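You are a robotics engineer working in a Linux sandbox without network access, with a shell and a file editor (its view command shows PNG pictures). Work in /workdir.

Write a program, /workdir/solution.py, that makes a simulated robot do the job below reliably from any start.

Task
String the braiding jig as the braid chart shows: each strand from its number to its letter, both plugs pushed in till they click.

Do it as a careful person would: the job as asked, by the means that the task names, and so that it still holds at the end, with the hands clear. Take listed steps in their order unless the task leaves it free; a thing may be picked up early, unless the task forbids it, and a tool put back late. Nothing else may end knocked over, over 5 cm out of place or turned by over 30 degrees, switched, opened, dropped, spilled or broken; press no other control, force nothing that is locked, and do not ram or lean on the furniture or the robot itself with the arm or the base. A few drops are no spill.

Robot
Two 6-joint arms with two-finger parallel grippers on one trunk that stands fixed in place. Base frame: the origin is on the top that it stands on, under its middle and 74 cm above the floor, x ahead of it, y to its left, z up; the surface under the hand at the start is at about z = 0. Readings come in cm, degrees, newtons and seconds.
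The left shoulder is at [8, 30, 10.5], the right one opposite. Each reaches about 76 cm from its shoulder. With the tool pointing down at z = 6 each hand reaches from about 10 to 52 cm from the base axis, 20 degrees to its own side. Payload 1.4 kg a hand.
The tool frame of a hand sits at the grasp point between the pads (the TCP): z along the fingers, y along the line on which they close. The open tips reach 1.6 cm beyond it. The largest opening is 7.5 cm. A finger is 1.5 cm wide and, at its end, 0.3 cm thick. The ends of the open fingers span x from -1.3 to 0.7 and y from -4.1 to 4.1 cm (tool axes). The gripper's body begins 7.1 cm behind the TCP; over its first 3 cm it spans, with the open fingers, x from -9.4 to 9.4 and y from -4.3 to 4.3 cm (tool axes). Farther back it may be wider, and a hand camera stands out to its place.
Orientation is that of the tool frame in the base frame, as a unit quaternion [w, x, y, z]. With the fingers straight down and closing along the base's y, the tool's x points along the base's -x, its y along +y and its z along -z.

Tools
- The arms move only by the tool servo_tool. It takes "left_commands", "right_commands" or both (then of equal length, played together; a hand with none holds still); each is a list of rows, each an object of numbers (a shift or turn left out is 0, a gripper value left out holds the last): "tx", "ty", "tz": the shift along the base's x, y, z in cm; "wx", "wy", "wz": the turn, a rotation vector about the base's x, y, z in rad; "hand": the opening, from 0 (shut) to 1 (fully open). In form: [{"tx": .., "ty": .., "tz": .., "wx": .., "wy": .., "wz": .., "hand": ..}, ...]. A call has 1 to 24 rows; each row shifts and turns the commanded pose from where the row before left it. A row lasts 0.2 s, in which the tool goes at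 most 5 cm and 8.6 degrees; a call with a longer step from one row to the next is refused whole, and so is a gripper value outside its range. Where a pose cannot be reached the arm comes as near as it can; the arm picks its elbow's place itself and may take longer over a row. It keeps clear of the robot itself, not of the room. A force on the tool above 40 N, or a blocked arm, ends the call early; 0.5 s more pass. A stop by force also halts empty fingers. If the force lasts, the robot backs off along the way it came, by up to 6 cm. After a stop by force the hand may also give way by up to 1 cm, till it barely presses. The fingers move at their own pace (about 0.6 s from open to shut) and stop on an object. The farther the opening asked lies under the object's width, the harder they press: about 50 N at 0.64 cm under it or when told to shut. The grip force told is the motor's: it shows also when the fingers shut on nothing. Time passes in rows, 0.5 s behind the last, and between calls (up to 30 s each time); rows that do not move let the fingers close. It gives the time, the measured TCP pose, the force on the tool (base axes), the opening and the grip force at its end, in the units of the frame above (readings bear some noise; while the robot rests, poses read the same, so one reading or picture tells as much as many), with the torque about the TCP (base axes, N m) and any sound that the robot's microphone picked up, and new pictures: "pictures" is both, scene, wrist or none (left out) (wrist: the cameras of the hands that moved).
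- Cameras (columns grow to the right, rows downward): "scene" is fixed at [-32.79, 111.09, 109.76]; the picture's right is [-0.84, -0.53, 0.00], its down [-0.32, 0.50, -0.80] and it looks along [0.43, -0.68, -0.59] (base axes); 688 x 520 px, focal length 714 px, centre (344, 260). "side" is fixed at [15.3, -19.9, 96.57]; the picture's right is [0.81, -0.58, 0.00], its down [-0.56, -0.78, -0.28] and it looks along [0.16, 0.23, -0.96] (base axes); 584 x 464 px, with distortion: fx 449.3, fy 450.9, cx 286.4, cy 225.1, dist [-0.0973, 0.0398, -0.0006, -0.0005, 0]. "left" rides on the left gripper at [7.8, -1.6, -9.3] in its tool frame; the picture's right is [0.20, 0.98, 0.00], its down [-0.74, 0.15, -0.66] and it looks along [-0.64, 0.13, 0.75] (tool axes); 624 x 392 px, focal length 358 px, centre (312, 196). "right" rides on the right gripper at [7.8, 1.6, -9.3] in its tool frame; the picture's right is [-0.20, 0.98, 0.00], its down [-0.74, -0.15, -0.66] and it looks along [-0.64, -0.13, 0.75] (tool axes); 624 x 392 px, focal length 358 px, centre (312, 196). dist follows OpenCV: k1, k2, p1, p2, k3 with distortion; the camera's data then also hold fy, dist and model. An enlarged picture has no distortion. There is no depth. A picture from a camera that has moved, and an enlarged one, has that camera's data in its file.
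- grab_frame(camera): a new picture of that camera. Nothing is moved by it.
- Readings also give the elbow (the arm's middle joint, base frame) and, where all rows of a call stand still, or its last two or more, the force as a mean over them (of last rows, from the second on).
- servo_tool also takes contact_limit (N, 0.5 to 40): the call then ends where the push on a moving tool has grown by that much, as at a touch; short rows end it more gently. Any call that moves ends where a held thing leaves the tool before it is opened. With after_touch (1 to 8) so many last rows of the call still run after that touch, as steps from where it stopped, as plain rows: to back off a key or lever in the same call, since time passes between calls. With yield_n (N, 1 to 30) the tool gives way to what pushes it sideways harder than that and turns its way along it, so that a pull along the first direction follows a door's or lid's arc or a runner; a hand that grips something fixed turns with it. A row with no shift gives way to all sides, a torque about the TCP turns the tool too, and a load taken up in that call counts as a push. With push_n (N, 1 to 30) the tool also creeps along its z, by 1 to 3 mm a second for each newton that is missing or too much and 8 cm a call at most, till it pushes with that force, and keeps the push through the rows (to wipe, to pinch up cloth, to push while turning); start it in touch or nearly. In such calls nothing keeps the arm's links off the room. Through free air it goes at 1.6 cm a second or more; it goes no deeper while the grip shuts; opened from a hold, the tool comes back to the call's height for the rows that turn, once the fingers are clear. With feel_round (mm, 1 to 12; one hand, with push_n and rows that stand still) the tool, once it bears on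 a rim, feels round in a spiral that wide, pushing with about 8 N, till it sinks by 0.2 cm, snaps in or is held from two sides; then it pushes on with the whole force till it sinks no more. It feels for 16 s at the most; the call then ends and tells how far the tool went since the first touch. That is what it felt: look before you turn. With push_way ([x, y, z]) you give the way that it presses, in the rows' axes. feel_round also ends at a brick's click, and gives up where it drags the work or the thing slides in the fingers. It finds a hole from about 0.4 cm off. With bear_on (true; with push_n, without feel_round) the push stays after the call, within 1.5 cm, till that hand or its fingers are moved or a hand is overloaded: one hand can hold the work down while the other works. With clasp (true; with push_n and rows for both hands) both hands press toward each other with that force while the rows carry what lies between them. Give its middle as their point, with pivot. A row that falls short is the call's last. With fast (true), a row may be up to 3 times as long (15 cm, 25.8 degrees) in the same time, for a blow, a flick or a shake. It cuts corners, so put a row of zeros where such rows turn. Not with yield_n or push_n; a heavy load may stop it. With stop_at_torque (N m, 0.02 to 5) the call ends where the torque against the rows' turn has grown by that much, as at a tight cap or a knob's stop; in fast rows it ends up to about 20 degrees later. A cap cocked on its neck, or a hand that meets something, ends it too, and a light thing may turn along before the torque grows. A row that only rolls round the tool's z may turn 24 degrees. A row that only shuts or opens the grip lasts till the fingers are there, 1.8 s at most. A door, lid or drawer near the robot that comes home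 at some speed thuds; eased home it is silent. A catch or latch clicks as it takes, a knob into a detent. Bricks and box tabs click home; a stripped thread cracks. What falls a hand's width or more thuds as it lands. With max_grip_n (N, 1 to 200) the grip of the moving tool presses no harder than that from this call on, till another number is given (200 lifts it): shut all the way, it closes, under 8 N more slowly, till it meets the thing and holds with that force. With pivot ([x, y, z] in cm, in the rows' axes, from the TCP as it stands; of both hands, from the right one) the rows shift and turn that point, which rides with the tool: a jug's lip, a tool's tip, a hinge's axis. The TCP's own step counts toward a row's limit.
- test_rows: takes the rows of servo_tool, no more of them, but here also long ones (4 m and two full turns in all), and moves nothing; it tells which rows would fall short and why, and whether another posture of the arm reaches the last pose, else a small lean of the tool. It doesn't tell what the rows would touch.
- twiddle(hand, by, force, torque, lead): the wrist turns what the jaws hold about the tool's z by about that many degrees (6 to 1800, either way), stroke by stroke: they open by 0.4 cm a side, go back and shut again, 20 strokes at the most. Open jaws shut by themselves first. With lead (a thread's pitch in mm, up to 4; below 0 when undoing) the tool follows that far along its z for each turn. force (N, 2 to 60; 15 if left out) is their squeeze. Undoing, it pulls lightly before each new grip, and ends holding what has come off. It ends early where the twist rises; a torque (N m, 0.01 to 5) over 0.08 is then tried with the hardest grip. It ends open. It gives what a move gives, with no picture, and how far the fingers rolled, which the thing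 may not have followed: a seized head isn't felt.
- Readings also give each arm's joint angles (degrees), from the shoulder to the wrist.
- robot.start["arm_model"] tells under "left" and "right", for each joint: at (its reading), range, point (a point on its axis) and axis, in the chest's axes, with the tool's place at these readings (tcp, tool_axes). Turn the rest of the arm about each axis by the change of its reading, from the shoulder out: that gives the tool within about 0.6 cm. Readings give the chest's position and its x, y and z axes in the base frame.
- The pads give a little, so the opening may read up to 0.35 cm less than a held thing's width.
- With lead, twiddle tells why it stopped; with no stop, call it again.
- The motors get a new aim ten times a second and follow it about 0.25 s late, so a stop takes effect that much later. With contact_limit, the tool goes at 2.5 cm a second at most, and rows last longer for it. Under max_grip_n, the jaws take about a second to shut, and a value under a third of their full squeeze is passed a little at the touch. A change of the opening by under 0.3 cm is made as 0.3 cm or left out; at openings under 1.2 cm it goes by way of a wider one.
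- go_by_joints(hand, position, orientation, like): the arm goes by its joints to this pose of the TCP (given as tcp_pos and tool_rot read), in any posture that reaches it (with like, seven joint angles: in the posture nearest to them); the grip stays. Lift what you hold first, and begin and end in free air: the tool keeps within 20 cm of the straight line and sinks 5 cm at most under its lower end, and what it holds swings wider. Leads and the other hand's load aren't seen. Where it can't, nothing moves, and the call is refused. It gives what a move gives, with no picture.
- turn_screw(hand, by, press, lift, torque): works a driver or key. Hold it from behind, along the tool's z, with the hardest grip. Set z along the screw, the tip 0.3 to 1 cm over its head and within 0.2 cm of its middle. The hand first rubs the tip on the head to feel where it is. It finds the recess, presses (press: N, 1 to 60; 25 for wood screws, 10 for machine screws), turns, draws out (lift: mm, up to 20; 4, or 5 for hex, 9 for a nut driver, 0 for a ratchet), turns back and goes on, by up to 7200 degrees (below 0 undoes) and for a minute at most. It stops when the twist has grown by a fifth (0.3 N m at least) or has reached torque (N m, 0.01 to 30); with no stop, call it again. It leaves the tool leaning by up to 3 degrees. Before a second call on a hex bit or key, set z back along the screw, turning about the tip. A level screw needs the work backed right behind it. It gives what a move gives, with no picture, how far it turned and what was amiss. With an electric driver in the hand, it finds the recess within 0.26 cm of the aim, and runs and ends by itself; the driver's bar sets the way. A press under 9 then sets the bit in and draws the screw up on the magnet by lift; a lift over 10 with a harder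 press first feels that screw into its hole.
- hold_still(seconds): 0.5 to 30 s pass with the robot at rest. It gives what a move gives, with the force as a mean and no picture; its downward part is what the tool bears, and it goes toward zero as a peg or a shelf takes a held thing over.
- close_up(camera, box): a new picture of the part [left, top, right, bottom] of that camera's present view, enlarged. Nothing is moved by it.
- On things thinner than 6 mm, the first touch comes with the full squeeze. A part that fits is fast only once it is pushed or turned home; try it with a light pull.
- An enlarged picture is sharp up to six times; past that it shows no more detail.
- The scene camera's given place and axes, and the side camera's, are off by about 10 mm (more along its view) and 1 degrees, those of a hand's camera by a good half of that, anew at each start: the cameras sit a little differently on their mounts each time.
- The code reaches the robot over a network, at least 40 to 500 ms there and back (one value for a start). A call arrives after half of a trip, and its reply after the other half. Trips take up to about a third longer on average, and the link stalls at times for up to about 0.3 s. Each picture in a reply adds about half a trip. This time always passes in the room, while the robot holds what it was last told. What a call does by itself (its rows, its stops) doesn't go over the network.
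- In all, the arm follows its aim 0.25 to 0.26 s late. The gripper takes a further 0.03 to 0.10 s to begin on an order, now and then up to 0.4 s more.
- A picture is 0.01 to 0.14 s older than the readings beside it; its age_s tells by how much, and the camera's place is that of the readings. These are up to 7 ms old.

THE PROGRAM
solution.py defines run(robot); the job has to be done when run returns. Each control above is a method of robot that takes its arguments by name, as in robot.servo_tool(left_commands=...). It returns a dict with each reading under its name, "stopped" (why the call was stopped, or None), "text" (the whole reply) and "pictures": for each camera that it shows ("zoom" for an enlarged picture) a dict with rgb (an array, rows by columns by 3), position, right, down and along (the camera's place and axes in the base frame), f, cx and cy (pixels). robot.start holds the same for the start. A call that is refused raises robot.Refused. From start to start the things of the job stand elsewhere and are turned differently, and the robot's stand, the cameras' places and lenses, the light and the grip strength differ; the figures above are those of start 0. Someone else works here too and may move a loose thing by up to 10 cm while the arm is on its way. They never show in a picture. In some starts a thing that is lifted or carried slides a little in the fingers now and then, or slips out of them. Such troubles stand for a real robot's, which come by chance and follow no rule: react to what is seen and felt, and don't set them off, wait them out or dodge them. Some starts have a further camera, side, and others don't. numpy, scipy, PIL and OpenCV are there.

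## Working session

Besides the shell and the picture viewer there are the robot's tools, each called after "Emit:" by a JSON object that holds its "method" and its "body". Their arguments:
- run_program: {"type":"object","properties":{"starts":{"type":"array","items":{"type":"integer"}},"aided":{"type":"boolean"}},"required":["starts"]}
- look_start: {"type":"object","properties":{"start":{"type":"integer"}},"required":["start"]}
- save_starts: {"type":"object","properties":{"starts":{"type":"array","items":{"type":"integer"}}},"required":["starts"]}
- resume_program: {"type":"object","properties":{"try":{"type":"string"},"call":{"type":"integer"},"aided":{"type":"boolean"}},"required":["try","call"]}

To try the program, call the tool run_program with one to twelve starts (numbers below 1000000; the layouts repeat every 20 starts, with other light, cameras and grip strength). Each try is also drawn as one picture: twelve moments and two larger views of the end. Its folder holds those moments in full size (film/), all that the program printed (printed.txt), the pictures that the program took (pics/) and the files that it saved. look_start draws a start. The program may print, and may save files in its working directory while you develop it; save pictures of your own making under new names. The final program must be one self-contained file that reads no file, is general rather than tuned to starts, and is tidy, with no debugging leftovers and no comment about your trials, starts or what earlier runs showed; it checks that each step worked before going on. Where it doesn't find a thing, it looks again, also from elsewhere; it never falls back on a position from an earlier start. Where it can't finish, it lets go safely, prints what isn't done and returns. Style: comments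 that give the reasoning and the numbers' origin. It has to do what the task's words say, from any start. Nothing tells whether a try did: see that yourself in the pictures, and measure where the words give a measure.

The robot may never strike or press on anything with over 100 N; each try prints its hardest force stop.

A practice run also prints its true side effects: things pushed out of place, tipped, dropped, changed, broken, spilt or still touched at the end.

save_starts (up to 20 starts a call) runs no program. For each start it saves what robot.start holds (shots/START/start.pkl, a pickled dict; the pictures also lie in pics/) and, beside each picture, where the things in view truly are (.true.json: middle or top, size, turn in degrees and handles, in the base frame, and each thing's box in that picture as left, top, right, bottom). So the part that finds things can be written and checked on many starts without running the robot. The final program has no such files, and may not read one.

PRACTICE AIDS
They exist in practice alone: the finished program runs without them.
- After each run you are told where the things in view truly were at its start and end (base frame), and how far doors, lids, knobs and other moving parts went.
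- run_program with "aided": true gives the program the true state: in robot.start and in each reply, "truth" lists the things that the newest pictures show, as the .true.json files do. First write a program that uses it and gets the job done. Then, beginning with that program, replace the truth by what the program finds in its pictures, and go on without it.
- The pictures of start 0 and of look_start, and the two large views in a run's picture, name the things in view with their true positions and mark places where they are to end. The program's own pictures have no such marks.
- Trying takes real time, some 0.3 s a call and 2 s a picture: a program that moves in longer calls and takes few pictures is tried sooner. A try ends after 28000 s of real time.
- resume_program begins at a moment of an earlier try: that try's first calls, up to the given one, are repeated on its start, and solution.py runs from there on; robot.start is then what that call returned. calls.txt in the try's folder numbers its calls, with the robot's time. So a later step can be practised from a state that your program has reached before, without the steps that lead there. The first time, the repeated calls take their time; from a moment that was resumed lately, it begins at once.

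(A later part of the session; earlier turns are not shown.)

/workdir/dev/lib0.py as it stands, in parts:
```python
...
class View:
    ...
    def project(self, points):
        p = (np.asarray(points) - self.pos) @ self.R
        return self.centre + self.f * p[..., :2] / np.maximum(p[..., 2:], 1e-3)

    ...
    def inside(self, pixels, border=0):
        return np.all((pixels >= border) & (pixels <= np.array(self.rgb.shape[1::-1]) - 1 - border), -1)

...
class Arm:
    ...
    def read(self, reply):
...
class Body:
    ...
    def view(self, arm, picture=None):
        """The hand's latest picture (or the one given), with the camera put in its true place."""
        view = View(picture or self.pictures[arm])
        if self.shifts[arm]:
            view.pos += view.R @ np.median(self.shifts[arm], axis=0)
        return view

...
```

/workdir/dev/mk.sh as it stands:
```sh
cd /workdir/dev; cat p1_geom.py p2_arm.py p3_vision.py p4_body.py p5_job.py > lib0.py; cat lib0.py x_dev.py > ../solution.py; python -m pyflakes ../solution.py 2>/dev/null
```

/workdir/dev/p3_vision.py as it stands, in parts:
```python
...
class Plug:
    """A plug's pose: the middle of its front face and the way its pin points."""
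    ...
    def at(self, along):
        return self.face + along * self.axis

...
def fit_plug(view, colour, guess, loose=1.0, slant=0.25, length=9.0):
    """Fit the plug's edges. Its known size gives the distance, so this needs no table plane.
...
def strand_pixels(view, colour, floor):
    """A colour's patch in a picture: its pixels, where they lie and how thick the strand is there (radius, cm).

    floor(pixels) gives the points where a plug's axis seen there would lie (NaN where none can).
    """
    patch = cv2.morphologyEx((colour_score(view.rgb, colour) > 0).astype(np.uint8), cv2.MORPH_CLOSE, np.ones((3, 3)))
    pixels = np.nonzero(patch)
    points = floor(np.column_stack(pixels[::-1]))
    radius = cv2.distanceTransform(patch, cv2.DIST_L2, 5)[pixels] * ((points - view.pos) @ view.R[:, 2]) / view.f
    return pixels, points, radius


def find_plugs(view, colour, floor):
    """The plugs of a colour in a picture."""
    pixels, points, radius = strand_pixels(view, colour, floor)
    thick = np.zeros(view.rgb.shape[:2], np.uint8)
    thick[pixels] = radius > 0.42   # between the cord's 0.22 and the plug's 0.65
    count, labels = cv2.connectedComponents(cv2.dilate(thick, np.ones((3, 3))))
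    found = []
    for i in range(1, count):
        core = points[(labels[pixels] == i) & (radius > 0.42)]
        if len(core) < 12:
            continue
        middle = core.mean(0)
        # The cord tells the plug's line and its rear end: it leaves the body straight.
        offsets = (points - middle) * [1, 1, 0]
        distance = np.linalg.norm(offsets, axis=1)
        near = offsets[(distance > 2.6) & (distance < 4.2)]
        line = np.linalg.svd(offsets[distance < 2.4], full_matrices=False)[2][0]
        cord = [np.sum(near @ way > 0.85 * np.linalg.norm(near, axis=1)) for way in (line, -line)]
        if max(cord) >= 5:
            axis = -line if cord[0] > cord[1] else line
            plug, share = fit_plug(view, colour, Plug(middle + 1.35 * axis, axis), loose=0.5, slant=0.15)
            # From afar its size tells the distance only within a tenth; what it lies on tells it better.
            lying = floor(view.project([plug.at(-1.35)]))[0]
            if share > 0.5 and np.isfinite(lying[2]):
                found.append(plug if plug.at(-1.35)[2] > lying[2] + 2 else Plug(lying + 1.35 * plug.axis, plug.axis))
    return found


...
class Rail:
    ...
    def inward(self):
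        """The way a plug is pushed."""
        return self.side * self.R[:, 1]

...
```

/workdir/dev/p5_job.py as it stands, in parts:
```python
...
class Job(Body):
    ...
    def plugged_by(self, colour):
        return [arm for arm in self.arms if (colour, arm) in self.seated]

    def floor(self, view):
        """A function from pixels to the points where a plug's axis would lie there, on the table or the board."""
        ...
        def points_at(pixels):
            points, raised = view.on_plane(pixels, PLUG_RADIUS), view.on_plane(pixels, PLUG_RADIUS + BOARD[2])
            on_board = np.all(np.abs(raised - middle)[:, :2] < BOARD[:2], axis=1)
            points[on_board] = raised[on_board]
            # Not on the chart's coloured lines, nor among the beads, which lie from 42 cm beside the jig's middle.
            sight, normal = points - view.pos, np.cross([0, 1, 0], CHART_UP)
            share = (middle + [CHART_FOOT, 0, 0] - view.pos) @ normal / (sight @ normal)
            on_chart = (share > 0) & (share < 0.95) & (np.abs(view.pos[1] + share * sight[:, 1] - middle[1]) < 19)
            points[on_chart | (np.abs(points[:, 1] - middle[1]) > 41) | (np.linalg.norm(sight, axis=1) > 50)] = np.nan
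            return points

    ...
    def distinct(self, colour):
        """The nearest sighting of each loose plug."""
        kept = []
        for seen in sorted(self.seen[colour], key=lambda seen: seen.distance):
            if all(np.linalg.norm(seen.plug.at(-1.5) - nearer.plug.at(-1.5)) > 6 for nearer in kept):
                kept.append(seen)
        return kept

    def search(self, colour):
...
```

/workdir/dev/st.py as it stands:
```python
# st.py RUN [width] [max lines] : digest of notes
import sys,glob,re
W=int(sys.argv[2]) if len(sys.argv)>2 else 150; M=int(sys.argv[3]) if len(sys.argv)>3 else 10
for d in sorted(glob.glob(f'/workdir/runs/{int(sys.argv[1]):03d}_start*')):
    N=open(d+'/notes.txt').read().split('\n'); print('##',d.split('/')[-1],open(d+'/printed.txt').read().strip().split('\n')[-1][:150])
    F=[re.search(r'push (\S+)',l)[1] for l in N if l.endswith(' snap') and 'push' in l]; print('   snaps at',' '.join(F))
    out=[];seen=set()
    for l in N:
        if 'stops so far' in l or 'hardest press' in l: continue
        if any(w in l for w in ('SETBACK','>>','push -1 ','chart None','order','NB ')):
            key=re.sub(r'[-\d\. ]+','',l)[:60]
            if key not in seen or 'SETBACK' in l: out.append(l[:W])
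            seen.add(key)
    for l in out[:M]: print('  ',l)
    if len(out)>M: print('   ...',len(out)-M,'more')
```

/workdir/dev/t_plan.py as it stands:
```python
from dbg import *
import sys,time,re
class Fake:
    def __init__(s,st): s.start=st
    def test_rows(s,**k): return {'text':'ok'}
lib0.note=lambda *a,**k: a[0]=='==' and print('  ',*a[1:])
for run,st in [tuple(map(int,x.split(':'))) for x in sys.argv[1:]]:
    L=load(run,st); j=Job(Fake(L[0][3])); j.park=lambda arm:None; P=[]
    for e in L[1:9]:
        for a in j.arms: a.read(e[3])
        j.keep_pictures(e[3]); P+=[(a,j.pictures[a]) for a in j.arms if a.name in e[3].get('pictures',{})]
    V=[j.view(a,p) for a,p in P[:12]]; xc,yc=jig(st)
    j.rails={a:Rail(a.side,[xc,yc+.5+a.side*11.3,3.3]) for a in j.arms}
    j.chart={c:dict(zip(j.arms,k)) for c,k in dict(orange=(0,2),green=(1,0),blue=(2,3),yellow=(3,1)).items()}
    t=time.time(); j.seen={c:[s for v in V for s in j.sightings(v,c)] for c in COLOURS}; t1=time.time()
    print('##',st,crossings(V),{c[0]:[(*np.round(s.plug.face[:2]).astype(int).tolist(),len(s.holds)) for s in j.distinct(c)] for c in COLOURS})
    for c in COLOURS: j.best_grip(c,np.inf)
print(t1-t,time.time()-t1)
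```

View /workdir/tmp/m.png

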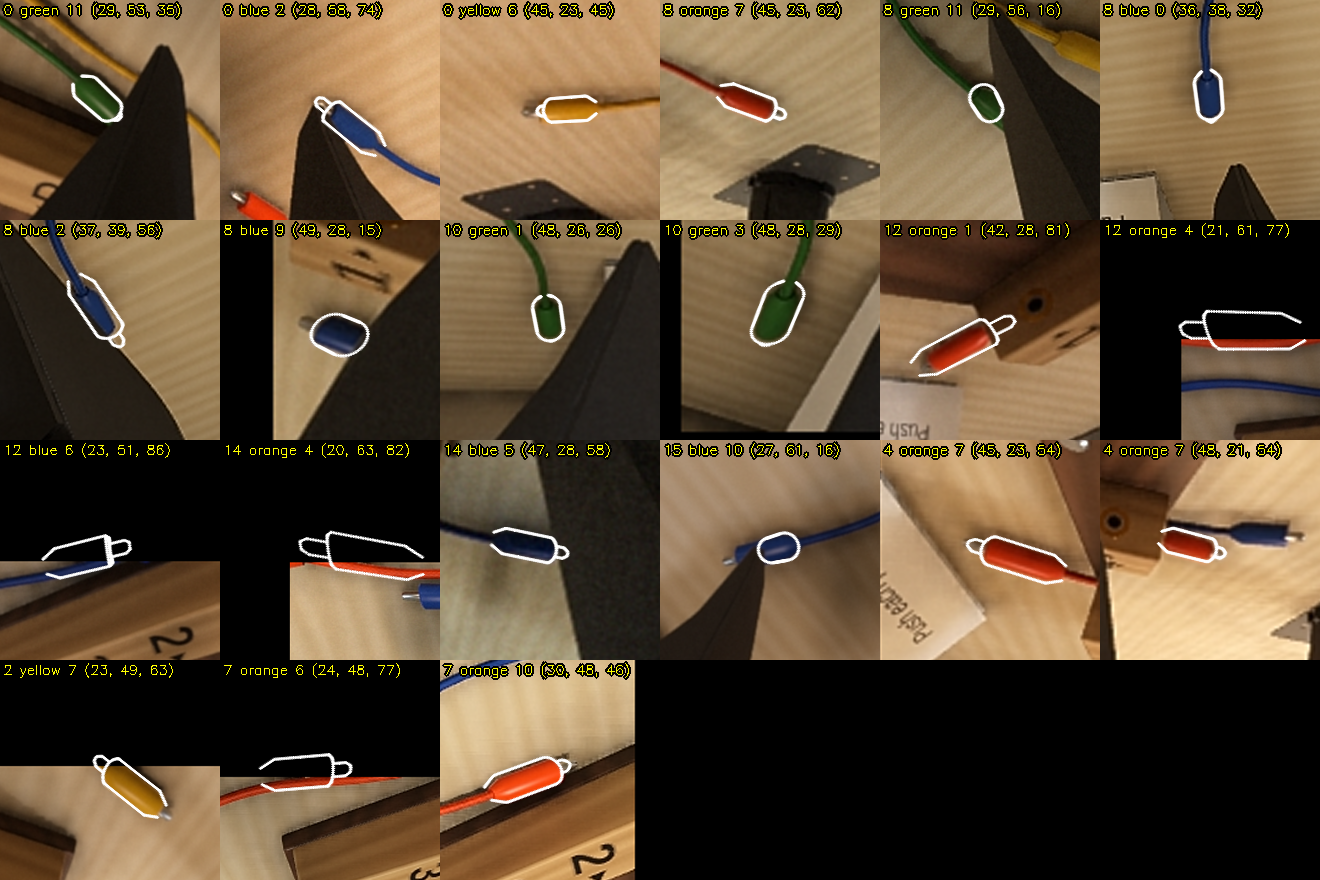

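```bash
cd /workdir/dev; python - <<'E'
import re
s=open('p3_vision.py').read()
s=s.replace("""    radius = cv2.distanceTransform(patch, cv2.DIST_L2, 5)[pixels] * ((points - view.pos) @ view.R[:, 2]) / view.f
""","""    inward = cv2.distanceTransform(np.pad(patch, 1), cv2.DIST_L2, 5)[1:-1, 1:-1]   # padded: the border is an edge too
    radius = inward[pixels] * ((points - view.pos) @ view.R[:, 2]) / view.f
""")
s=s.replace("""        if max(cord) >= 5:
            axis = -line if cord[0] > cord[1] else line
            plug, share = fit_plug(view, colour, Plug(middle + 1.35 * axis, axis), loose=0.5, slant=0.15)
            # From afar its size tells the distance only within a tenth; what it lies on tells it better.
            lying = floor(view.project([plug.at(-1.35)]))[0]
            if share > 0.5 and np.isfinite(lying[2]):
                found.append(plug if plug.at(-1.35)[2] > lying[2] + 2 else Plug(lying + 1.35 * plug.axis, plug.axis))
""","""        axis = -line if cord[0] > cord[1] else line
        if max(cord) >= 5 and view.inside(view.project([middle - 3 * axis, middle + 2.2 * axis])).all():
            plug, share = fit_plug(view, colour, Plug(middle + 1.35 * axis, axis), loose=0.5, slant=0.15)
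            # From afar its size tells the distance only within a tenth; what it lies on tells it better.
            lying = floor(view.project([plug.at(-1.35)]))[0]
            if share > 0.5 and plug.axis @ axis > 0.85 and np.isfinite(lying[2]):   # a half hidden plug fits askew
                found.append(plug if plug.at(-1.35)[2] > lying[2] + 2 else Plug(lying + 1.35 * plug.axis, plug.axis))
""")
open('p3_vision.py','w').write(s)
s=open('p5_job.py').read()
s=s.replace("(np.linalg.norm(sight, axis=1) > 50)]","(np.linalg.norm(sight, axis=1) > 42)]")
s=s.replace("""                kept.append(seen)
        return kept
""","""                kept.append(seen)
        return kept[:2 - len(self.plugged_by(colour))]
""")
open('p5_job.py','w').write(s)
E
sh mk.sh; python t_sight.py 16:0 16:3 16:8 16:10 16:12 11:14 11:15 11:4 13:11 13:2 13:7 15:19 15:5;  python t_plan.py 16:0 16:3 16:8 16:10 16:12 11:14 11:15 11:4 13:11 13:2 13:7 15:19 15:5
```

```text
8 blue 0 [43.41 23.1   0.52] d 4.6 da 6 (36, 38, 32) 6
8 blue 2 [44.42 25.13  1.05] d 4.6 da 19 (37, 39, 56) 6
7 orange 10 [38.83 14.51  2.48] d 4.7 da 25 (30, 48, 46) 1
211
20 18 d 0.9 2.3 da 5.0 12.0
25 86 d 1.1 3.1 da 7.0 30.0
30 60 d 1.6 3.3 da 6.0 34.0
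35 41 d 1.9 3.4 da 6.0 21.0
40 6 d 1.6 2.2 da 4.0 8.0
## 0 [] {'o': [(34, 17, 6)], 'g': [(30, -15, 3)], 'b': [(32, 23, 2)], 'y': [(39, -20, 6), (14, -9, 6)]}
   orange 29 left True 0 -18 0 [-4.15 16.51  0.5 ] -159 1.1 
   green 69 right True 0 18 0 [ -7.55 -15.7    0.65] 159 0.4 
   blue 18 left True 0 0 0 [-6.45 22.86  0.61] -160 5.2 
   yellow 13 right True 0 0 0 [-23.88  -9.91   0.63] 155 3.8 
## 3 [('orange', 'blue')] {'o': [(18, 32, 6), (46, 26, 6)], 'g': [(17, -19, 6), (44, -22, 6)], 'b': [(26, 30, 1)], 'y': [(30, -14, 4)]}
   orange 7 left True 0 0 0 [-19.62  26.65   0.66] 152 3.8 
   green 8 right True 0 0 0 [-21.45 -24.07   0.5 ] 171 7.0 
   blue 125 left True 0 0 0 [-11.52  24.13   0.6 ] 165 3.6 {'orange'}
   yellow 17 right True 0 0 0 [ -8.32 -19.54   0.45] 155 2.1 
## 8 [('yellow', 'green')] {'o': [(14, 15, 6), (41, 13, 6)], 'g': [(14, -26, 6), (39, -29, 4)], 'b': [(19, 25, 6), (43, 23, 6)], 'y': [(13, -31, 6), (38, -25, 3)]}
   orange 9 left True 0 0 0 [-24.31  19.81   0.56] 177 4.9 
   green 5 right True 0 0 0 [-24.09 -21.2    0.79] 174 4.5 
   blue 12 left True 0 0 0 [-19.1   29.28   0.49] 180 11.3 
   yellow 7 right True 0 0 0 [-25.14 -26.7    0.69] -170 6.9 
## 10 [] {'o': [(39, 14, 6), (13, 5, 6)], 'g': [(34, -29, 6)], 'b': [(41, 19, 6), (13, 16, 5)], 'y': [(39, -23, 6), (14, -12, 6)]}
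   orange 14 left True 0 0 0 [-24.82   9.09   0.71] -157 4.0 
   green 14 right True 0 0 0 [ -3.66 -24.96   0.57] -179 6.7 
   blue 12 left True 0 0 0 [-24.6   20.68   0.74] -177 3.9 
   yellow 12 right True 0 0 0 [-24.31  -7.3    0.67] 155 3.7 
## 12 [] {'o': [(15, 18, 3), (42, 16, 6)], 'g': [(13, -24, 6), (37, -33, 3)], 'b': [(32, 15, 6), (4, 12, 6)], 'y': [(34, -19, 6), (4, -16, 6)]}
   orange 20 left True 0 -18 0 [-13.41  17.95   0.67] 171 1.1 
   green 6 right True 0 0 0 [-14.91 -24.01   0.5 ] 157 6.2 
   blue 13 left True 0 0 0 [-23.65  12.     0.63] -173 3.7 
   yellow 9 right True 0 0 0 [-24.32 -16.91   0.61] 173 4.2 
## 14 [('blue', 'orange')] {'o': [(16, 20, 2), (42, 12, 6)], 'g': [(12, -22, 6), (37, -35, 6)], 'b': [(24, 17, 6), (52, 15, 6)], 'y': [(23, -19, 5), (47, -27, 6)]}
   orange 8 left True 0 0 0 [-21.62  24.2    0.56] 166 3.9 
   green 6 right True 0 0 0 [-26.18 -17.49   0.64] 152 5.8 
   blue 126 left True 0 0 0 [-14.34  21.01   0.34] -177 3.4 {'orange'}
   yellow 30 right True 0 18 0 [-15.39 -14.02   0.56] 161 0.7 
## 15 [('orange', 'blue')] {'o': [(36, 28, 5), (12, 14, 5)], 'g': [(17, -20, 6), (44, -26, 6)], 'b': [(44, 21, 6), (18, 29, 6)], 'y': [(20, -11, 4), (48, -18, 6)]}
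   orange 9 left True 0 0 0 [-21.32   8.45   0.66] -151 2.5 
   green 8 right True 0 0 0 [-16.48 -25.54   0.47] 168 7.7 
   blue 11 left True 0 0 0 [-14.9   23.09   0.66] 162 2.5 
   yellow 22 right True 0 10 0 [-12.5  -16.76   0.65] 163 1.3 
## 4 [('orange', 'blue')] {'o': [(19, 21, 6), (46, 14, 6)], 'g': [(26, -30, 4)], 'b': [(16, 15, 6), (41, 27, 6)], 'y': [(18, -20, 6), (46, -22, 6)]}
   orange 9 left True 0 0 0 [-13.61  20.39   0.45] 165 1.5 
   green 11 right True 0 0 0 [ -6.68 -30.56   0.5 ] -174 11.4 
   blue 17 left True 0 0 0 [-16.81  14.94   0.6 ] -154 1.1 
   yellow 10 right True 0 0 0 [-14.55 -20.74   0.43] 177 3.3 
## 11 [] {'o': [(38, 19, 6), (11, 18, 4)], 'g': [(33, -16, 6), (5, -8, 6)], 'b': [(18, 28, 6), (46, 26, 6)], 'y': [(43, -18, 6), (17, -22, 6)]}
   orange 7 left True 0 0 0 [-22.24  17.44   0.72] -179 2.6 
   green 11 right True 0 0 0 [-28.45  -8.83   0.79] 172 7.3 
   blue 11 left True 0 0 0 [-14.54  27.15   0.69] 176 8.4 
   yellow 9 right True 0 0 0 [-16.4  -22.26   0.47] -175 3.8 
## 2 [] {'o': [(16, 27, 6), (44, 27, 6)], 'g': [(37, -27, 6), (11, -15, 6)], 'b': [(40, 22, 6), (13, 19, 3)], 'y': [(26, -14, 4), (50, -22, 6)]}
   orange 6 left True 0 0 0 [-22.24  21.06   0.4 ] -175 4.4 
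   green 9 right True 0 0 0 [-26.96 -20.27   0.68] 157 7.1 
   blue 11 left True 0 0 0 [-25.11  13.72   0.63] -174 4.9 
   yellow 15 right True 0 0 0 [-12.4  -19.61   0.36] 153 2.4 
## 7 [] {'o': [(13, 14, 6), (40, 12, 6)], 'g': [(22, -29, 5), (48, -35, 6)], 'b': [(23, 17, 2), (49, 18, 6)], 'y': [(15, -18, 6), (43, -18, 6)]}
   orange 9 left True 0 0 0 [-24.94  18.97   0.57] 176 5.4 
   green 9 right True 0 0 0 [-15.85 -24.4    0.67] 167 6.7 
   blue 15 left True 0 0 0 [-15.02  21.83   0.64] -177 4.0 
   yellow 10 right True 0 0 0 [-23.08 -13.59   0.4 ] 177 4.8 
## 19 [] {'o': [], 'g': [], 'b': [], 'y': []}
## 5 [] {'o': [], 'g': [], 'b': [], 'y': []}
0.10234618186950684 0.15198564529418945
```

Emit:
{"method": "run_program", "body": {"starts": [0,3,8,10,12,14], "aided": true}}

```text
start 0: the program ran to its end; ended at 502 s after 279 calls; force stops 0; side effects: none; picture: runs/019_start0/film.png
truly, at the start (base frame, cm): orange strand middle [46.5, 21.1, 0.4]; orange cord plug middle [34.6, 17.0, 0.7], turned -73.0 degrees; orange cord plug middle [58.7, 24.2, 0.7], turned -73.0 degrees; green strand middle [42.6, -19.8, 0.6]; green cord plug middle [31.0, -15.1, 0.6], turned 66.0 degrees; green cord plug middle [53.7, -25.8, 0.6], turned 63.0 degrees; blue strand middle [44.3, 27.8, 0.4]; blue cord plug middle [32.5, 23.4, 0.7], turned -72.0 degrees; blue cord plug middle [56.4, 31.2, 0.7], turned -72.0 degrees; yellow strand middle [26.6, -15.1, 0.4]; yellow cord plug middle [15.7, -8.9, 0.6], turned -117.0 degrees; yellow cord plug middle [38.2, -20.0, 0.6], turned -115.0 degrees; round bead middle [37.5, 43.5, 0.9], turned -73.0 degrees; hex bead middle [30.5, 43.5, 0.8], turned -5.0 degrees; brass stopper middle [37.5, 50.5, 0.8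], turned 90.0 degrees; hex bead middle [44.5, 50.5, 0.8], turned -39.0 degrees
truly, at the end (base frame, cm): orange strand middle [41.1, -0.2, 2.7]; orange cord plug middle [43.5, 10.4, 3.3], turned 179.0 degrees; orange cord plug middle [35.5, -9.4, 3.3], turned 180.0 degrees; green strand middle [39.3, -0.1, 2.9]; green cord plug middle [43.5, -9.3, 3.2], turned -178.0 degrees; green cord plug middle [39.5, 10.3, 3.2], turned 175.0 degrees; blue strand middle [35.7, 0.0, 2.3]; blue cord plug middle [35.5, 10.3, 3.2], turned 180.0 degrees; blue cord plug middle [31.5, -9.4, 3.3], turned 180.0 degrees; yellow strand middle [36.9, 1.2, 2.5]; yellow cord plug middle [39.5, -9.3, 3.2], turned 1.0 degrees; yellow cord plug middle [31.5, 10.4, 3.3], turned 0.0 degrees; hex bead middle [30.5, 43.5, 0.8], turned -5.0 degrees; round bead middle [37.5, 43.5, 0.9], turned -73.0 degrees; round bead middle [30.5, 50.5, 0.9], turned 29.0 degrees; brass stopper middle [37.5, 50.5, 0.8], turned 90.0 degrees
seated 8 {'blue': 2, 'yellow': 2, 'orange': 2, 'green': 3}

start 3: the program ran to its end; ended at 1118 s after 514 calls; force stops 0; side effects: none; picture: runs/019_start3/film.png
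truly, at the start (base frame, cm): orange strand middle [30.7, 28.1, 1.2]; orange cord plug middle [18.7, 31.5, 0.7], turned -110.0 degrees; orange cord plug middle [43.2, 26.2, 0.7], turned -94.0 degrees; green strand middle [30.0, -20.1, 0.4]; green cord plug middle [17.5, -18.4, 0.7], turned -95.0 degrees; green cord plug middle [42.6, -20.7, 0.7], turned -95.0 degrees; blue strand middle [39.2, 25.6, 0.4]; blue cord plug middle [27.1, 29.1, 0.6], turned -108.0 degrees; blue cord plug middle [51.0, 21.0, 0.6], turned -110.0 degrees; yellow strand middle [42.4, -18.2, 0.4]; yellow cord plug middle [30.4, -14.4, 0.7], turned -105.0 degrees; yellow cord plug middle [54.7, -20.9, 0.7], turned -105.0 degrees; round bead middle [37.5, 48.5, 0.9], turned -73.0 degrees; hex bead middle [30.5, 48.5, 0.8], turned -5.0 degrees; brass stopper middle [37.5, 55.5, 0.8], turned 90.0 degrees; hex bead middle [44.5, 55.5, 0.8], turned -39.0 degrees
truly, at the end (base frame, cm): orange strand middle [41.0, 5.0, 2.5]; orange cord plug middle [43.6, 15.3, 3.2], turned 20.0 degrees; orange cord plug middle [35.5, -4.4, 3.3], turned -180.0 degrees; green strand middle [42.4, 5.8, 2.7]; green cord plug middle [43.5, -4.4, 3.2], turned -1.0 degrees; green cord plug middle [39.5, 15.4, 3.3], turned -1.0 degrees; blue strand middle [34.1, 5.4, 3.2]; blue cord plug middle [35.6, 15.3, 3.3], turned -177.0 degrees; blue cord plug middle [31.5, -4.3, 3.2], turned -173.0 degrees; yellow strand middle [37.3, 6.5, 3.1]; yellow cord plug middle [39.6, -4.3, 3.3], turned -2.0 degrees; yellow cord plug middle [31.6, 15.3, 3.2], turned -4.0 degrees; hex bead middle [30.5, 48.5, 0.8], turned -5.0 degrees; round bead middle [37.5, 48.5, 0.9], turned -73.0 degrees; round bead middle [30.5, 55.5, 0.9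], turned 29.0 degrees; brass stopper middle [37.5, 55.5, 0.8], turned 90.0 degrees
seated 8 {'orange': 2, 'blue': 3, 'yellow': 7, 'green': 7}

start 8: the program ran to its end; ended at 1645 s after 666 calls; force stops 0; side effects: none; picture: runs/019_start8/film.png
truly, at the start (base frame, cm): orange strand middle [27.9, 13.3, 0.4]; orange cord plug middle [15.5, 15.2, 0.7], turned -101.0 degrees; orange cord plug middle [40.2, 10.4, 0.7], turned -101.0 degrees; green strand middle [28.0, -26.4, 0.4]; green cord plug middle [15.6, -24.6, 0.7], turned -94.0 degrees; green cord plug middle [40.6, -27.2, 0.7], turned -95.0 degrees; blue strand middle [34.0, 23.5, 0.4]; blue cord plug middle [21.5, 24.0, 0.7], turned -95.0 degrees; blue cord plug middle [46.5, 21.9, 0.7], turned -95.0 degrees; yellow strand middle [26.9, -27.1, 0.5]; yellow cord plug middle [14.5, -29.6, 0.6], turned -77.0 degrees; yellow cord plug middle [38.9, -23.4, 0.6], turned -75.0 degrees; round bead middle [37.5, 38.5, 0.9], turned -73.0 degrees; hex bead middle [30.5, 38.5, 0.8], turned -5.0 degrees; brass stopper middle [37.5, 45.5, 0.8], turned 90.0 degrees; hex bead middle [44.5, 45.5, 0.8], turned -39.0 degrees
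truly, at the end (base frame, cm): orange strand middle [40.8, -5.2, 2.3]; orange cord plug middle [43.5, 5.3, 3.3], turned 180.0 degrees; orange cord plug middle [35.5, -14.4, 3.3], turned 180.0 degrees; green strand middle [43.6, -4.0, 2.6]; green cord plug middle [43.5, -14.4, 3.3], turned 0.0 degrees; green cord plug middle [39.5, 5.4, 3.3], turned 0.0 degrees; blue strand middle [35.7, -5.1, 2.6]; blue cord plug middle [35.5, 5.3, 3.3], turned -179.0 degrees; blue cord plug middle [31.5, -14.4, 3.3], turned 180.0 degrees; yellow strand middle [33.6, -41.4, 0.4]; yellow cord plug middle [21.9, -36.7, 0.7], turned -108.0 degrees; yellow cord plug middle [45.6, -45.5, 0.7], turned -111.0 degrees; hex bead middle [30.5, 38.5, 0.8], turned -5.0 degrees; round bead middle [37.5, 38.5, 0.9], turned -73.0 degrees; round bead middle [30.5, 45.5, 0.9], turned 29.0 degrees; brass stopper middle [37.5, 45.5, 0.8], turned 90.0 degrees
seated 6 {'blue': 5, 'yellow': 12, 'orange': 2, 'green': 5}

start 10: the program ran to its end; ended at 448 s after 245 calls; force stops 0; side effects: none; picture: runs/019_start10/film.png
truly, at the start (base frame, cm): orange strand middle [26.5, 9.1, 0.4]; orange cord plug middle [15.2, 3.8, 0.7], turned -66.0 degrees; orange cord plug middle [38.6, 12.5, 0.7], turned -75.0 degrees; green strand middle [49.0, -30.2, 0.4]; green cord plug middle [36.5, -29.2, 0.7], turned -92.0 degrees; green cord plug middle [61.6, -30.1, 0.7], turned -92.0 degrees; blue strand middle [27.6, 17.3, 0.4]; blue cord plug middle [15.1, 15.6, 0.7], turned -85.0 degrees; blue cord plug middle [40.1, 17.8, 0.7], turned -85.0 degrees; yellow strand middle [26.6, -17.2, 0.4]; yellow cord plug middle [15.5, -11.4, 0.6], turned -116.0 degrees; yellow cord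 plug middle [38.3, -21.6, 0.6], turned -112.0 degrees; round bead middle [37.5, 38.5, 0.9], turned -73.0 degrees; brass stopper middle [37.5, 45.5, 0.8], turned 90.0 degrees; hex bead middle [44.5, 45.5, 0.8], turned -39.0 degrees; braid chart middle [64.5, -5.6, 13.3], turned -89.0 degrees
truly, at the end (base frame, cm): orange strand middle [40.9, -5.2, 2.5]; orange cord plug middle [43.5, 5.4, 3.3], turned 179.0 degrees; orange cord plug middle [35.5, -14.4, 3.3], turned 180.0 degrees; green strand middle [43.6, -4.0, 2.6]; green cord plug middle [43.5, -14.4, 3.3], turned 0.0 degrees; green cord plug middle [39.5, 5.4, 3.3], turned 0.0 degrees; blue strand middle [35.6, -5.0, 2.2]; blue cord plug middle [35.5, 5.3, 3.2], turned -179.0 degrees; blue cord plug middle [31.5, -14.3, 3.2], turned 179.0 degrees; yellow strand middle [36.9, -3.8, 2.5]; yellow cord plug middle [39.5, -14.4, 3.3], turned 0.0 degrees; yellow cord plug middle [31.5, 5.4, 3.3], turned 0.0 degrees; braid chart middle [64.5, -5.6, 13.3], turned -89.0 degrees
seated 8 {'blue': 2, 'yellow': 2, 'orange': 2, 'green': 2}

start 12: the program ran to its end; ended at 983 s after 1884 calls; force stops 0; side effects: none; picture: runs/019_start12/film.png
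truly, at the start (base frame, cm): orange strand middle [28.2, 18.1, 0.4]; orange cord plug middle [15.7, 19.7, 0.7], turned -102.0 degrees; orange cord plug middle [40.8, 16.4, 0.7], turned -93.0 degrees; green strand middle [25.8, -27.1, 0.4]; green cord plug middle [14.2, -22.3, 0.7], turned -109.0 degrees; green cord plug middle [37.9, -30.7, 0.7], turned -109.0 degrees; blue strand middle [18.0, 15.8, 0.4]; blue cord plug middle [5.5, 14.8, 0.6], turned -87.0 degrees; blue cord plug middle [30.6, 15.2, 0.6], turned -92.0 degrees; yellow strand middle [19.6, -16.9, 0.4]; yellow cord plug middle [7.0, -16.2, 0.7], turned -91.0 degrees; yellow cord plug middle [32.2, -16.5, 0.7], turned -91.0 degrees; hex bead middle [34.5, 50.5, 0.8], turned -39.0 degrees; hex bead middle [20.5, 43.5, 0.8], turned -5.0 degrees; brass stopper middle [27.5, 50.5, 0.8], turned 90.0 degrees; round bead middle [20.5, 50.5, 0.9], turned 29.0 degrees
truly, at the end (base frame, cm): orange strand middle [30.8, -0.2, 2.3]; orange cord plug middle [33.5, 10.3, 3.3], turned 180.0 degrees; orange cord plug middle [25.5, -9.4, 3.3], turned -180.0 degrees; green strand middle [33.4, 1.1, 3.6]; green cord plug middle [33.5, -9.4, 3.3], turned -1.0 degrees; green cord plug middle [29.5, 10.3, 3.2], turned 0.0 degrees; blue strand middle [25.4, 0.1, 2.4]; blue cord plug middle [25.5, 10.4, 3.3], turned -179.0 degrees; blue cord plug middle [21.5, -9.3, 3.3], turned 180.0 degrees; yellow strand middle [19.6, -16.9, 0.4]; yellow cord plug middle [7.0, -16.2, 0.7], turned -90.0 degrees; yellow cord plug middle [32.2, -16.5, 0.7], turned -91.0 degrees; hex bead middle [20.5, 43.5, 0.8], turned -5.0 degrees; brass stopper middle [27.5, 50.5, 0.8], turned 90.0 degrees; round bead middle [20.5, 50.5,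 0.9], turned 29.0 degrees; hex bead middle [34.5, 50.5, 0.8], turned -39.0 degrees
seated 6 {'blue': 3, 'yellow': 12, 'orange': 3, 'green': 5}

start 14: the program ran to its end; ended at 838 s after 1480 calls; force stops 0; side effects: none; picture: runs/019_start14/film.png
truly, at the start (base frame, cm): orange strand middle [28.9, 17.7, 0.4]; orange cord plug middle [16.5, 20.1, 0.7], turned -104.0 degrees; orange cord plug middle [41.0, 14.3, 0.7], turned -103.0 degrees; green strand middle [23.5, -28.1, 0.4]; green cord plug middle [12.8, -21.5, 0.7], turned -119.0 degrees; green cord plug middle [34.8, -33.8, 0.7], turned -119.0 degrees; blue strand middle [36.8, 18.4, 0.5]; blue cord plug middle [24.2, 17.8, 0.7], turned -89.0 degrees; blue cord plug middle [49.4, 18.0, 0.6], turned -89.0 degrees; yellow strand middle [35.3, -22.6, 0.4]; yellow cord plug middle [23.6, -17.9, 0.7], turned -110.0 degrees; yellow cord plug middle [47.3, -26.4, 0.7], turned -110.0 degrees; round bead middle [37.5, 38.5, 0.9], turned -73.0 degrees; hex bead middle [30.5, 38.5, 0.8], turned -5.0 degrees; brass stopper middle [37.5, 45.5, 0.8], turned 90.0 degrees; hex bead middle [44.5, 45.5, 0.8], turned -39.0 degrees
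truly, at the end (base frame, cm): orange strand middle [40.5, -5.1, 2.5]; orange cord plug middle [43.5, 5.3, 3.3], turned 179.0 degrees; orange cord plug middle [35.5, -14.4, 3.3], turned 179.0 degrees; green strand middle [23.5, -28.1, 0.4]; green cord plug middle [12.8, -21.5, 0.7], turned -119.0 degrees; green cord plug middle [34.8, -33.8, 0.7], turned -119.0 degrees; blue strand middle [35.5, -5.0, 2.2]; blue cord plug middle [35.5, 5.4, 3.3], turned -180.0 degrees; blue cord plug middle [31.5, -14.3, 3.2], turned 178.0 degrees; yellow strand middle [37.0, -3.9, 2.4]; yellow cord plug middle [39.5, -14.3, 3.3], turned 1.0 degrees; yellow cord plug middle [31.5, 5.4, 3.2], turned 0.0 degrees; hex bead middle [30.5, 38.5, 0.8], turned -5.0 degrees; round bead middle [37.5, 38.5, 0.9], turned -73.0 degrees; round bead middle [30.5, 45.5, 0.9], turned 29.0 degrees; brass stopper middle [37.5, 45.5, 0.8], turned 90.0 degrees
seated 6 {'blue': 2, 'yellow': 2, 'orange': 3, 'green': 12}
```

```bash
cd /workdir/dev; python st.py 19 170 30
```

```text
## 019_start0 seated 8 {'blue': 2, 'yellow': 2, 'orange': 2, 'green': 3}
   snaps at 19 19 19 16 16 16 16 19
   [11] order ['blue', 'yellow', 'orange', 'green']
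   [198] NB lay green [  7.55 -30.53   0.65] 0
   [235]   push -1 [ 0.4   1.96 -0.03] [ 0.66 -1.52  0.26] [-2.95, -3.57, 1.99] None
   [237]    >> ['right hand out of reach, approached as far as the arm can: row 2 (row 2: joint 4 at its end (1 is at the shoulder); short by 0.5 cm and 2.0 degrees)']
## 019_start10 seated 8 {'blue': 2, 'yellow': 2, 'orange': 2, 'green': 2}
   snaps at 19 19 19 16 19 16 16 16
   [12] order ['blue', 'yellow', 'orange', 'green']
## 019_start12 seated 6 {'blue': 3, 'yellow': 12, 'orange': 3, 'green': 5}
   snaps at 16 19 16 19 19 19
   [12] order ['blue', 'yellow', 'orange', 'green']
   [65] NB lay blue [-13.6   -0.98   0.65] -130
   [108] NB gone yellow
   [253] SETBACK the yellow plug is never where it was seen
   [379] SETBACK the yellow plug is never where it was seen
   [506] SETBACK the yellow plug is never where it was seen
   [632] SETBACK the yellow plug is never where it was seen
   [760] SETBACK the yellow plug is never where it was seen
   [886] SETBACK the yellow plug is never where it was seen
   [926] SETBACK the orange plug is no longer under the hand
   [962] SETBACK the right hand did not get there: stopped in row 6 (right hand): the arm was blocked (arm near the robot's body); the commanded pose is now the measured one
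   [1003]    >> ["right hand out of reach, approached as far as the arm can: row 4 (row 4: the arm would meet the robot's body; short by 0.3 cm and 0.0 degrees)"]
   [1012] SETBACK the right hand did not get there: out of reach
   [1028] NB lay green [ 23.12 -29.29   0.65] 0
   [1069]   push -1 [-0.13  0.49  0.22] [-3.67  1.51  0.07] [-1.57, -2.98, 3.19] None
   [1254] SETBACK the yellow plug is never where it was seen
   [1379] SETBACK the yellow plug is never where it was seen
   [1504] SETBACK the yellow plug is never where it was seen
   [1629] SETBACK the yellow plug is never where it was seen
   [1754] SETBACK the yellow plug is never where it was seen
   [1879] SETBACK the yellow plug is never where it was seen
## 019_start14 seated 6 {'blue': 2, 'yellow': 2, 'orange': 3, 'green': 12}
   snaps at 16 16 16 19 19 16
   [12] chart None
   [18] order ['blue', 'yellow', 'orange', 'green']
   [133] NB gone orange
   [172] NB lay orange [-8.34 35.41  0.65] -180
   [320] SETBACK the green plug is never where it was seen
   [425] SETBACK the green plug is never where it was seen
   [530] SETBACK the green plug is never where it was seen
   [635] SETBACK the green plug is never where it was seen
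   [740] SETBACK the green plug is never where it was seen
   [845] SETBACK the green plug is never where it was seen
   [950] SETBACK the green plug is never where it was seen
   [1055] SETBACK the green plug is never where it was seen
   [1160] SETBACK the green plug is never where it was seen
   [1265] SETBACK the green plug is never where it was seen
   [1370] SETBACK the green plug is never where it was seen
   [1475] SETBACK the green plug is never where it was seen
## 019_start3 seated 8 {'orange': 2, 'blue': 3, 'yellow': 7, 'green': 7}
   snaps at 19 16 16 16 16 16 16 16
   [12] order ['orange', 'blue', 'yellow', 'green']
   [129] NB lay blue [-14.04   2.07   0.65] -145
   [196] NB gone yellow
   [227] NB lay yellow [-14.35   2.79   0.65] 140
   [292] SETBACK the yellow cord is no longer under the hand
   [300] SETBACK the yellow cord is no longer under the hand
   [338] NB gone green
   [370] NB lay green [-8.69  2.26  0.65] 138
   [394] SETBACK the fingers did not close on the green strand alone
   [407] SETBACK the green cord is no longer under the hand
   [417] SETBACK the fingers did not close on the green strand alone
## 019_start8 seated 6 {'blue': 5, 'yellow': 12, 'orange': 2, 'green': 5}
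   snaps at 16 19 16 16 16 16
   [11] order ['blue', 'yellow', 'orange', 'green']
   [49] SETBACK the blue cord is no longer under the hand
   [55] NB gone blue
   [62] SETBACK the blue cord is no longer under the hand
   [76] NB lay blue [-13.86  -1.32   0.65] -130
   [144] NB lay yellow [ 10.57 -40.72   0.65] -20
   [147]    >> ['the right forearm leant on something, up to 15 N']
   [147] SETBACK the right hand did not get there: stopped in row 24 (right hand): the arm was blocked; the commanded pose is now the measured one
   [152]    >> ['heard: thud']
   [182] SETBACK the yellow strand was not found within reach
   [214] SETBACK the yellow strand was not found within reach
   [247] SETBACK the yellow strand was not found within reach
   [279] SETBACK the yellow strand was not found within reach
   [312] SETBACK the yellow strand was not found within reach
   [373]    >> ["right hand out of reach, approached as far as the arm can: row 4 (row 4: the arm would meet the robot's body; short by 0.8 cm and 0.0 degrees)"]
   [373] SETBACK the right hand did not get there: stopped in row 4 (right hand): the arm was blocked (arm near the robot's body); the commanded pose is now the measured one
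   [384] SETBACK the green plug is no longer under the hand
   [401] NB lay green [ 12.7  -32.96   0.65] -10
   [497] SETBACK the yellow strand was not found within reach
   [529] SETBACK the yellow strand was not found within reach
   [562] SETBACK the yellow strand was not found within reach
   [595] SETBACK the yellow strand was not found within reach
   [628] SETBACK the yellow strand was not found within reach
   [661] SETBACK the yellow strand was not found within reach
```

```bash
cd /workdir/dev; n(){ awk -v a=$2 -v b=$3 '{i=substr($1,2)+0; if(i>=a&&i<=b)print}' ../runs/$1/notes.txt | grep -v ' err ' | cut -c1-${4:-190}; }; n 019_start12 90 135 | grep -v ' test ' ; echo; n 019_start12 90 112 | grep test | cut -c1-130 | tail -8; echo; n 019_start14 125 175 | grep -v test;  n 019_start14 220 250 | grep -v test
```

```text
[91] held 0.91 [1.51 0.   1.06] [ 1.   -0.01  0.03] 1.51 1.02
[92] rail (5, ([ 28.78, -12.27,   3.7 ]), ([-3.92, -0.64, -2.  ]))
[93]  gap 0.1 [-0.11 -0.11 -0.03]
[94]   push 6 [ 0.3  -0.6   0.11] [ 0.57 -1.08 -0.11] [1.85, 7.79, -0.66] None
[95]   push 12 [ 0.48 -1.01  0.25] [-0.25 -0.89 -0.07] [0.65, 9.83, -2.66] None
[96]   push 16 [ 0.61 -1.24  0.28] [-0.4  -0.07 -0.05] [1.31, 13.82, -2.53] None
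[97]   push 19 [ 0.18 -0.89  0.02] [0.31 1.16 0.3 ] [1.83, 14.95, -2.94] snap
[106] == yellow 18 right True 0 -18 0 [-23.99 -15.72   0.63] 174 3.5 
[108] look [(([ 4.92, -2.61, -0.11]), -354)]
[108] NB gone yellow

[103] test right hand would fall short: row 9 (row 9: the arm would meet the robot's body; short by 0.8 cm and 0.0 degree
[104] test right hand would fall short: row 8, 9 (row 8: the arm would meet the robot's body; short by 3.3 cm and 0.0 deg
[105] test right hand would fall short: row 7, 8, 9 (row 7: the arm would meet the robot's body; short by 4.5 cm and 0.0 
[106] test every row is in reach
[109] test right hand would fall short: row 6, 7, 8, 9 (row 6: the arm would meet the robot's body; short by 2.6 cm and 0
[110] test right hand would fall short: row 6, 7, 8, 9 (row 6: the arm would meet the robot's body; short by 5.1 cm and 0
[111] test right hand would fall short: row 7, 8, 9 (row 7: the arm would meet the robot's body; short by 2.8 cm and 0.0 
[112] test right hand would fall short: row 6, 7, 8, 9 (row 6: the arm would meet the robot's body; short by 6.3 cm and 0

[125]   push 16 [-0.24  1.29  0.03] [0.33 0.48 0.05] [-0.85, -14.77, -0.89] None
[126]   push 19 [-0.29  1.73  0.02] [1.11 0.47 0.32] [0.11, -18.93, 0.31] snap
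[131] == orange 8 left True 0 0 0 [-22.39  25.07   0.47] 166 4.9 
[133] look [(([ 19.93, -11.57,   0.3 ]), -199)]
[133] NB gone orange
[147] == orange 16 left True -12 10 0 [-26.49  29.57   0.67] 145 8.0 
[149] look [(([-1.15, -0.59, -0.29]), 0)]
[163] == orange 138 left True 0 0 5.5 [-23.21  25.91   0.65] 152 5.3 
[164] cord (([16.16, 20.07,  0.65]), ([-0.86,  0.51, -0.  ]))
[165] cord (([16.24, 20.22,  0.65]), ([-0.88,  0.48, -0.  ]))
[167] touch True [1.58 0.06 1.07] [ 1.   -0.    0.01] [0.03 0.07 1.06] [-0.5 -0.4  0.8]
[168] touch True [1.54 0.08 1.08] [ 1.   -0.    0.01] [-0.01  0.08  1.07] [0.4 0.  1. ]
[169] width 0.32
[172] NB lay orange [-8.34 35.41  0.65] -180
[220] touch False [1.5  0.13 1.16] [1.   0.07 0.05] [-0.04  0.02  1.08] [-0.4  1.1  4.4]
[221] width 1.19
[222] held 1.0 [1.5  0.04 1.12] [1.   0.01 0.04] 1.51 1.05
[225] rail (6, ([ 38.13, -16.1 ,   3.2 ]), ([-2.21,  1.19,  0.81]))
[228] held 1.0 [ 1.47 -0.06  1.15] [1.   0.   0.05] 1.47 1.08
[229] rail (4, ([ 38.23, -15.94,   3.36]), ([-2.21,  1.13,  0.77]))
[230]  gap 0.1 [-0.22  0.07 -0.11]
[231]   push 6 [ 0.12 -0.68  0.16] [-0.26 -0.4   0.15] [-0.03, 8.2, 0.45] None
[232]   push 12 [ 0.14 -1.07  0.2 ] [-0.54 -0.41 -0.22] [-0.91, 12.52, 0.3] None
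[233]   push 16 [ 0.14 -1.61  0.23] [-1.    0.06 -0.46] [0.0, 15.74, -1.12] snap
[240] == green 11 right True 0 -10 0 [-26.27 -16.86   0.75] 151 4.9 
[242] look [(([-0.  , -0.04, -0.13]), 2), (([ 24.12, -12.63,  -0.07]), -178)]
```

```bash
cd /workdir/dev; cat > n.sh <<'E'
# n.sh RUN START a b [width] : notes between two call numbers
awk -v a=$3 -v b=$4 '{i=substr($1,2)+0; if(i>=a&&i<=b)print}' /workdir/runs/$(printf %03d $1)_start$2/notes.txt | grep -v ' err ' | grep -v '\] test ' | sed 's/(\[/[/g; s/\])/]/g; s/  */ /g' | cut -c1-${5:-170}
E
sh n.sh 19 12 106 260;  echo; sh n.sh 19 14 240 322; grep -c test ../runs/019_start14/notes.txt; sed -n '/^\[24[3-9]\]/p' ../runs/019_start14/notes.txt | cut -c1-140
```

```text
[106] == yellow 18 right True 0 -18 0 [-23.99 -15.72 0.63] 174 3.5 
[108] look [([ 4.92, -2.61, -0.11], -354)]
[108] NB gone yellow
[177] == yellow 119 right False 0 10 0 [ 3.97 -18.17 0.65] -3 1.7 
[178] look [([ 0.35, 1.19, -0.02], 1)]
[202] == yellow 127 right False 0 18 0 [ 4.32 -16.97 0.63] -2 1.2 
[203] look [([-0.11, 0.14, -0.06], -1)]
[227] == yellow 129 right False 0 18 0 [ 4.21 -16.83 0.57] -3 1.0 
[228] look [([ 0.11, 0.08, -0.01], 1)]
[252] == yellow 129 right False 0 18 0 [ 4.32 -16.75 0.56] -3 0.9 
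[253] look [([0.07, 0. , 0.07], 0)]
[253] SETBACK the yellow plug is never where it was seen

[240] == green 11 right True 0 -10 0 [-26.27 -16.86 0.75] 151 4.9 
[242] look [([-0. , -0.04, -0.13], 2), ([ 24.12, -12.63, -0.07], -178)]
[253] == green 37 left True 0 -18 0 [-26.27 -16.9 0.61] 153 5.0 
[256] look [([ 0.01, -1.19, -0.07], -3)]
[277] == green 116 right False 0 0 0 [ -1.42 -30.13 0.67] -27 11.3 
[278] look [([-1.34, 0.85, 0.02], -1)]
[298] == green 115 right False 0 0 0 [ -2.76 -29.28 0.69] -28 10.4 
[299] look [([-0. , -0. , 0.11], 1)]
[319] == green 115 right False 0 0 0 [ -2.76 -29.28 0.81] -28 10.1 
[320] look [([-0.06, 0.1 , 0.1 ], 0)]
[320] SETBACK the green plug is never where it was seen
1091
[243] test right hand would fall short: row 6, 7, 8, 9 (row 6: the arm would meet the robot's body; short by 3.2 cm and 0
[244] test right hand would fall short: row 6, 7, 8, 9 (row 6: the arm would meet the robot's body; short by 5.4 cm and 0
[245] test right hand would fall short: row 7, 8, 9 (row 7: the arm would meet the robot's body; short by 5.4 cm and 0.0 
[246] test right hand would fall short: row 6, 7, 8, 9 (row 6: the arm would meet the robot's body; short by 1.9 cm and 0
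[247] test right hand would fall short: row 6, 7, 8, 9 (row 6: the arm would meet the robot's body; short by 6.8 cm and 0
[248] test right hand would fall short: row 7, 8, 9 (row 7: the arm would meet the robot's body; short by 2.6 cm and 2.0 
[249] test right hand would fall short: row 6, 7, 8, 9 (row 6: the arm would meet the robot's body; short by 3.6 cm and 0
```

```bash
cd /workdir/dev; sh n.sh 19 8 28 160 150; ls ../runs/019_start8/film | head -20
```

```text
[30] rail (7, [37.19, 7.86, 2.53], [-0.2 , 3.88, 4.75])
[33] held 0.98 [1.85 0.03 0.96] [ 1. 0. -0.01] 1.85 0.97
[34] rail (7, [37.41, 7.87, 2.61], [-0.2 , 3.85, 4.72])
[35] gap 0.1 [-0.04 -0.21 -0.14]
[36] push 6 [0.08 0.89 0.13] [-0.1 -0.66 -0.26] [1.35, -7.84, 0.01] None
[37] push 12 [0.2 1.24 0.17] [ 0.2 -0.65 -0.06] [0.99, -11.44, -1.76] None
[38] push 16 [0.25 1.82 0.25] [ 0.85 -0.21 0.44] [1.86, -15.07, -0.7] snap
[48] == blue 143 right True 0 0 4 [-9.16 -7.17 1.95] -116 3.2 
[49] cord None
[49] SETBACK the blue cord is no longer under the hand
[54] == blue 146 right True 0 -18 0 [-10.15 -10.97 0.34] -114 -0.1 
[55] look []
[55] NB gone blue
[61] == blue 150 right True 0 0 7 [-7.84 -4.44 1.95] -125 4.5 
[62] cord None
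[62] SETBACK the blue cord is no longer under the hand
[67] == blue 157 left True 0 0 7 [-7.82 -4.61 1.95] -125 4.6 
[68] cord ([31.8 , -8.91, 1.95], [-0.62, -0.79, -0. ])
[69] cord ([32.16, -9.18, 1.95], [-0.62, -0.79, -0. ])
[71] touch True [ 1.57 -0.16 1.08] [ 1. -0. 0.] [ 0.02 -0.15 1.08] [-2.3 2.1 0.6]
[72] touch True [ 1.66 -0.14 1.02] [ 1. -0. -0.] [ 0.11 -0.14 1.03] [-0.9 1.2 -1.5]
[73] width 0.26
[76] NB lay blue [-13.86 -1.32 0.65] -130
[84] == blue 18 right True 0 0 0 [-18.4 -6.65 0.65] -130 3.7 
[86] look [([-0.26, -2.74, -0.01], -25)]
[87] == blue 17 right True 0 0 0 [-18.67 -9.38 0.64] -156 2.0 
[88] look [([-0.1 , -0.11, -0.19], 0)]
[89] == blue 17 right True 0 0 0 [-18.77 -9.49 0.45] -155 2.3 
[91] hover 3.2 0.98 [1.52 0.26 4.15] [ 0.98 0.01 -0.18] [ 18.99 -13.53 0.39]
[93] hover 1.8 1.0 [1.2 0.49 2.26] [1. 0. 0.01] [ 18.91 -13.38 0.7 ]
[94] touch True [1.56 0.03 1.07] [ 1. 0. -0.] [0.01 0.03 1.07] [ 0.6 -0.6 1.2]
[95] width 1.18
[96] held 1.0 [ 1.57 -0.08 0.95] [1. 0.01 0.09] 1.57 0.81
[99] rail (7, [ 37.93, -17.33, 3.23], [-3.59, 1.07, -3.31])
[102] held 0.96 [ 1.55 -0. 1.01] [1. 0. 0.09] 1.56 0.87
[103] rail (3, [ 38. , -17.21, 3.44], [-3.6 , 0.79, -3.26])
[104] gap 0.1 [-0.28 -0.13 -0.05]
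[105] push 6 [ 0.26 -0.54 0.13] [ 0.47 -0.86 0.62] [-0.05, 7.23, -0.99] None
[106] push 12 [ 0.34 -0.91 0.25] [-0.01 -0.48 0.04] [0.27, 11.19, -1.42] None
[107] push 16 [ 0.42 -1.11 0.31] [-0.36 -0.09 -0.36] [0.79, 13.86, -2.87] None
[108] push 19 [ 0.47 -1.55 0.38] [-1.02 0.08 -0.38] [2.82, 15.99, -2.16] snap
[122] == yellow 116 right False 0 0 0 [ 0.19 -20.72 0.68] 12 2.0 
[123] look [([ 1.33, 0.96, -0.19], -1)]
[134] == yellow 122 right False 0 10 0 [ 1.52 -19.75 0.49] 11 1.8 
[136] hover 3.2 1.0 [-2.69 0.44 4.11] [-1. -0.01 -0.06] [ 39.67 -23.82 0.5 ]
[138] hover 1.8 1.0 [-1.41 0.15 2.79] [-1. -0.03 0.07] [ 39.72 -23.55 0.5 ]
[139] touch False [-1.68 0.04 1.42] [-1. -0.02 -0. ] [-0.13 0.08 1.42] [-0.8 -1.6 3.2]
[140] touch False [-1.66 0.01 1.39] [-1. -0.02 0. ] [-0.11 0.04 1.39] [-0.2 -2.3 8.2]
[141] width 1.18
[144] NB lay yellow [ 10.57 -40.72 0.65] -20
[147] >> ['the right forearm leant on something, up to 15 N']
[147] SETBACK the right hand did not get there: stopped in row 24 (right hand): the arm was blocked; the commanded pose is now the measured one
[148] NB lay yellow [ 10.57 -40.72 0.65] -20
[151] >> ['the right forearm leant on something, up to 16 N']
[152] >> ['heard: thud']
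00_0s.png
01_52s.png
02_102s.png
03_164s.png
04_254s.png
05_398s.png
06_557s.png
07_728s.png
08_901s.png
09_1109s.png
10_1367s.png
11_1645s.png
```

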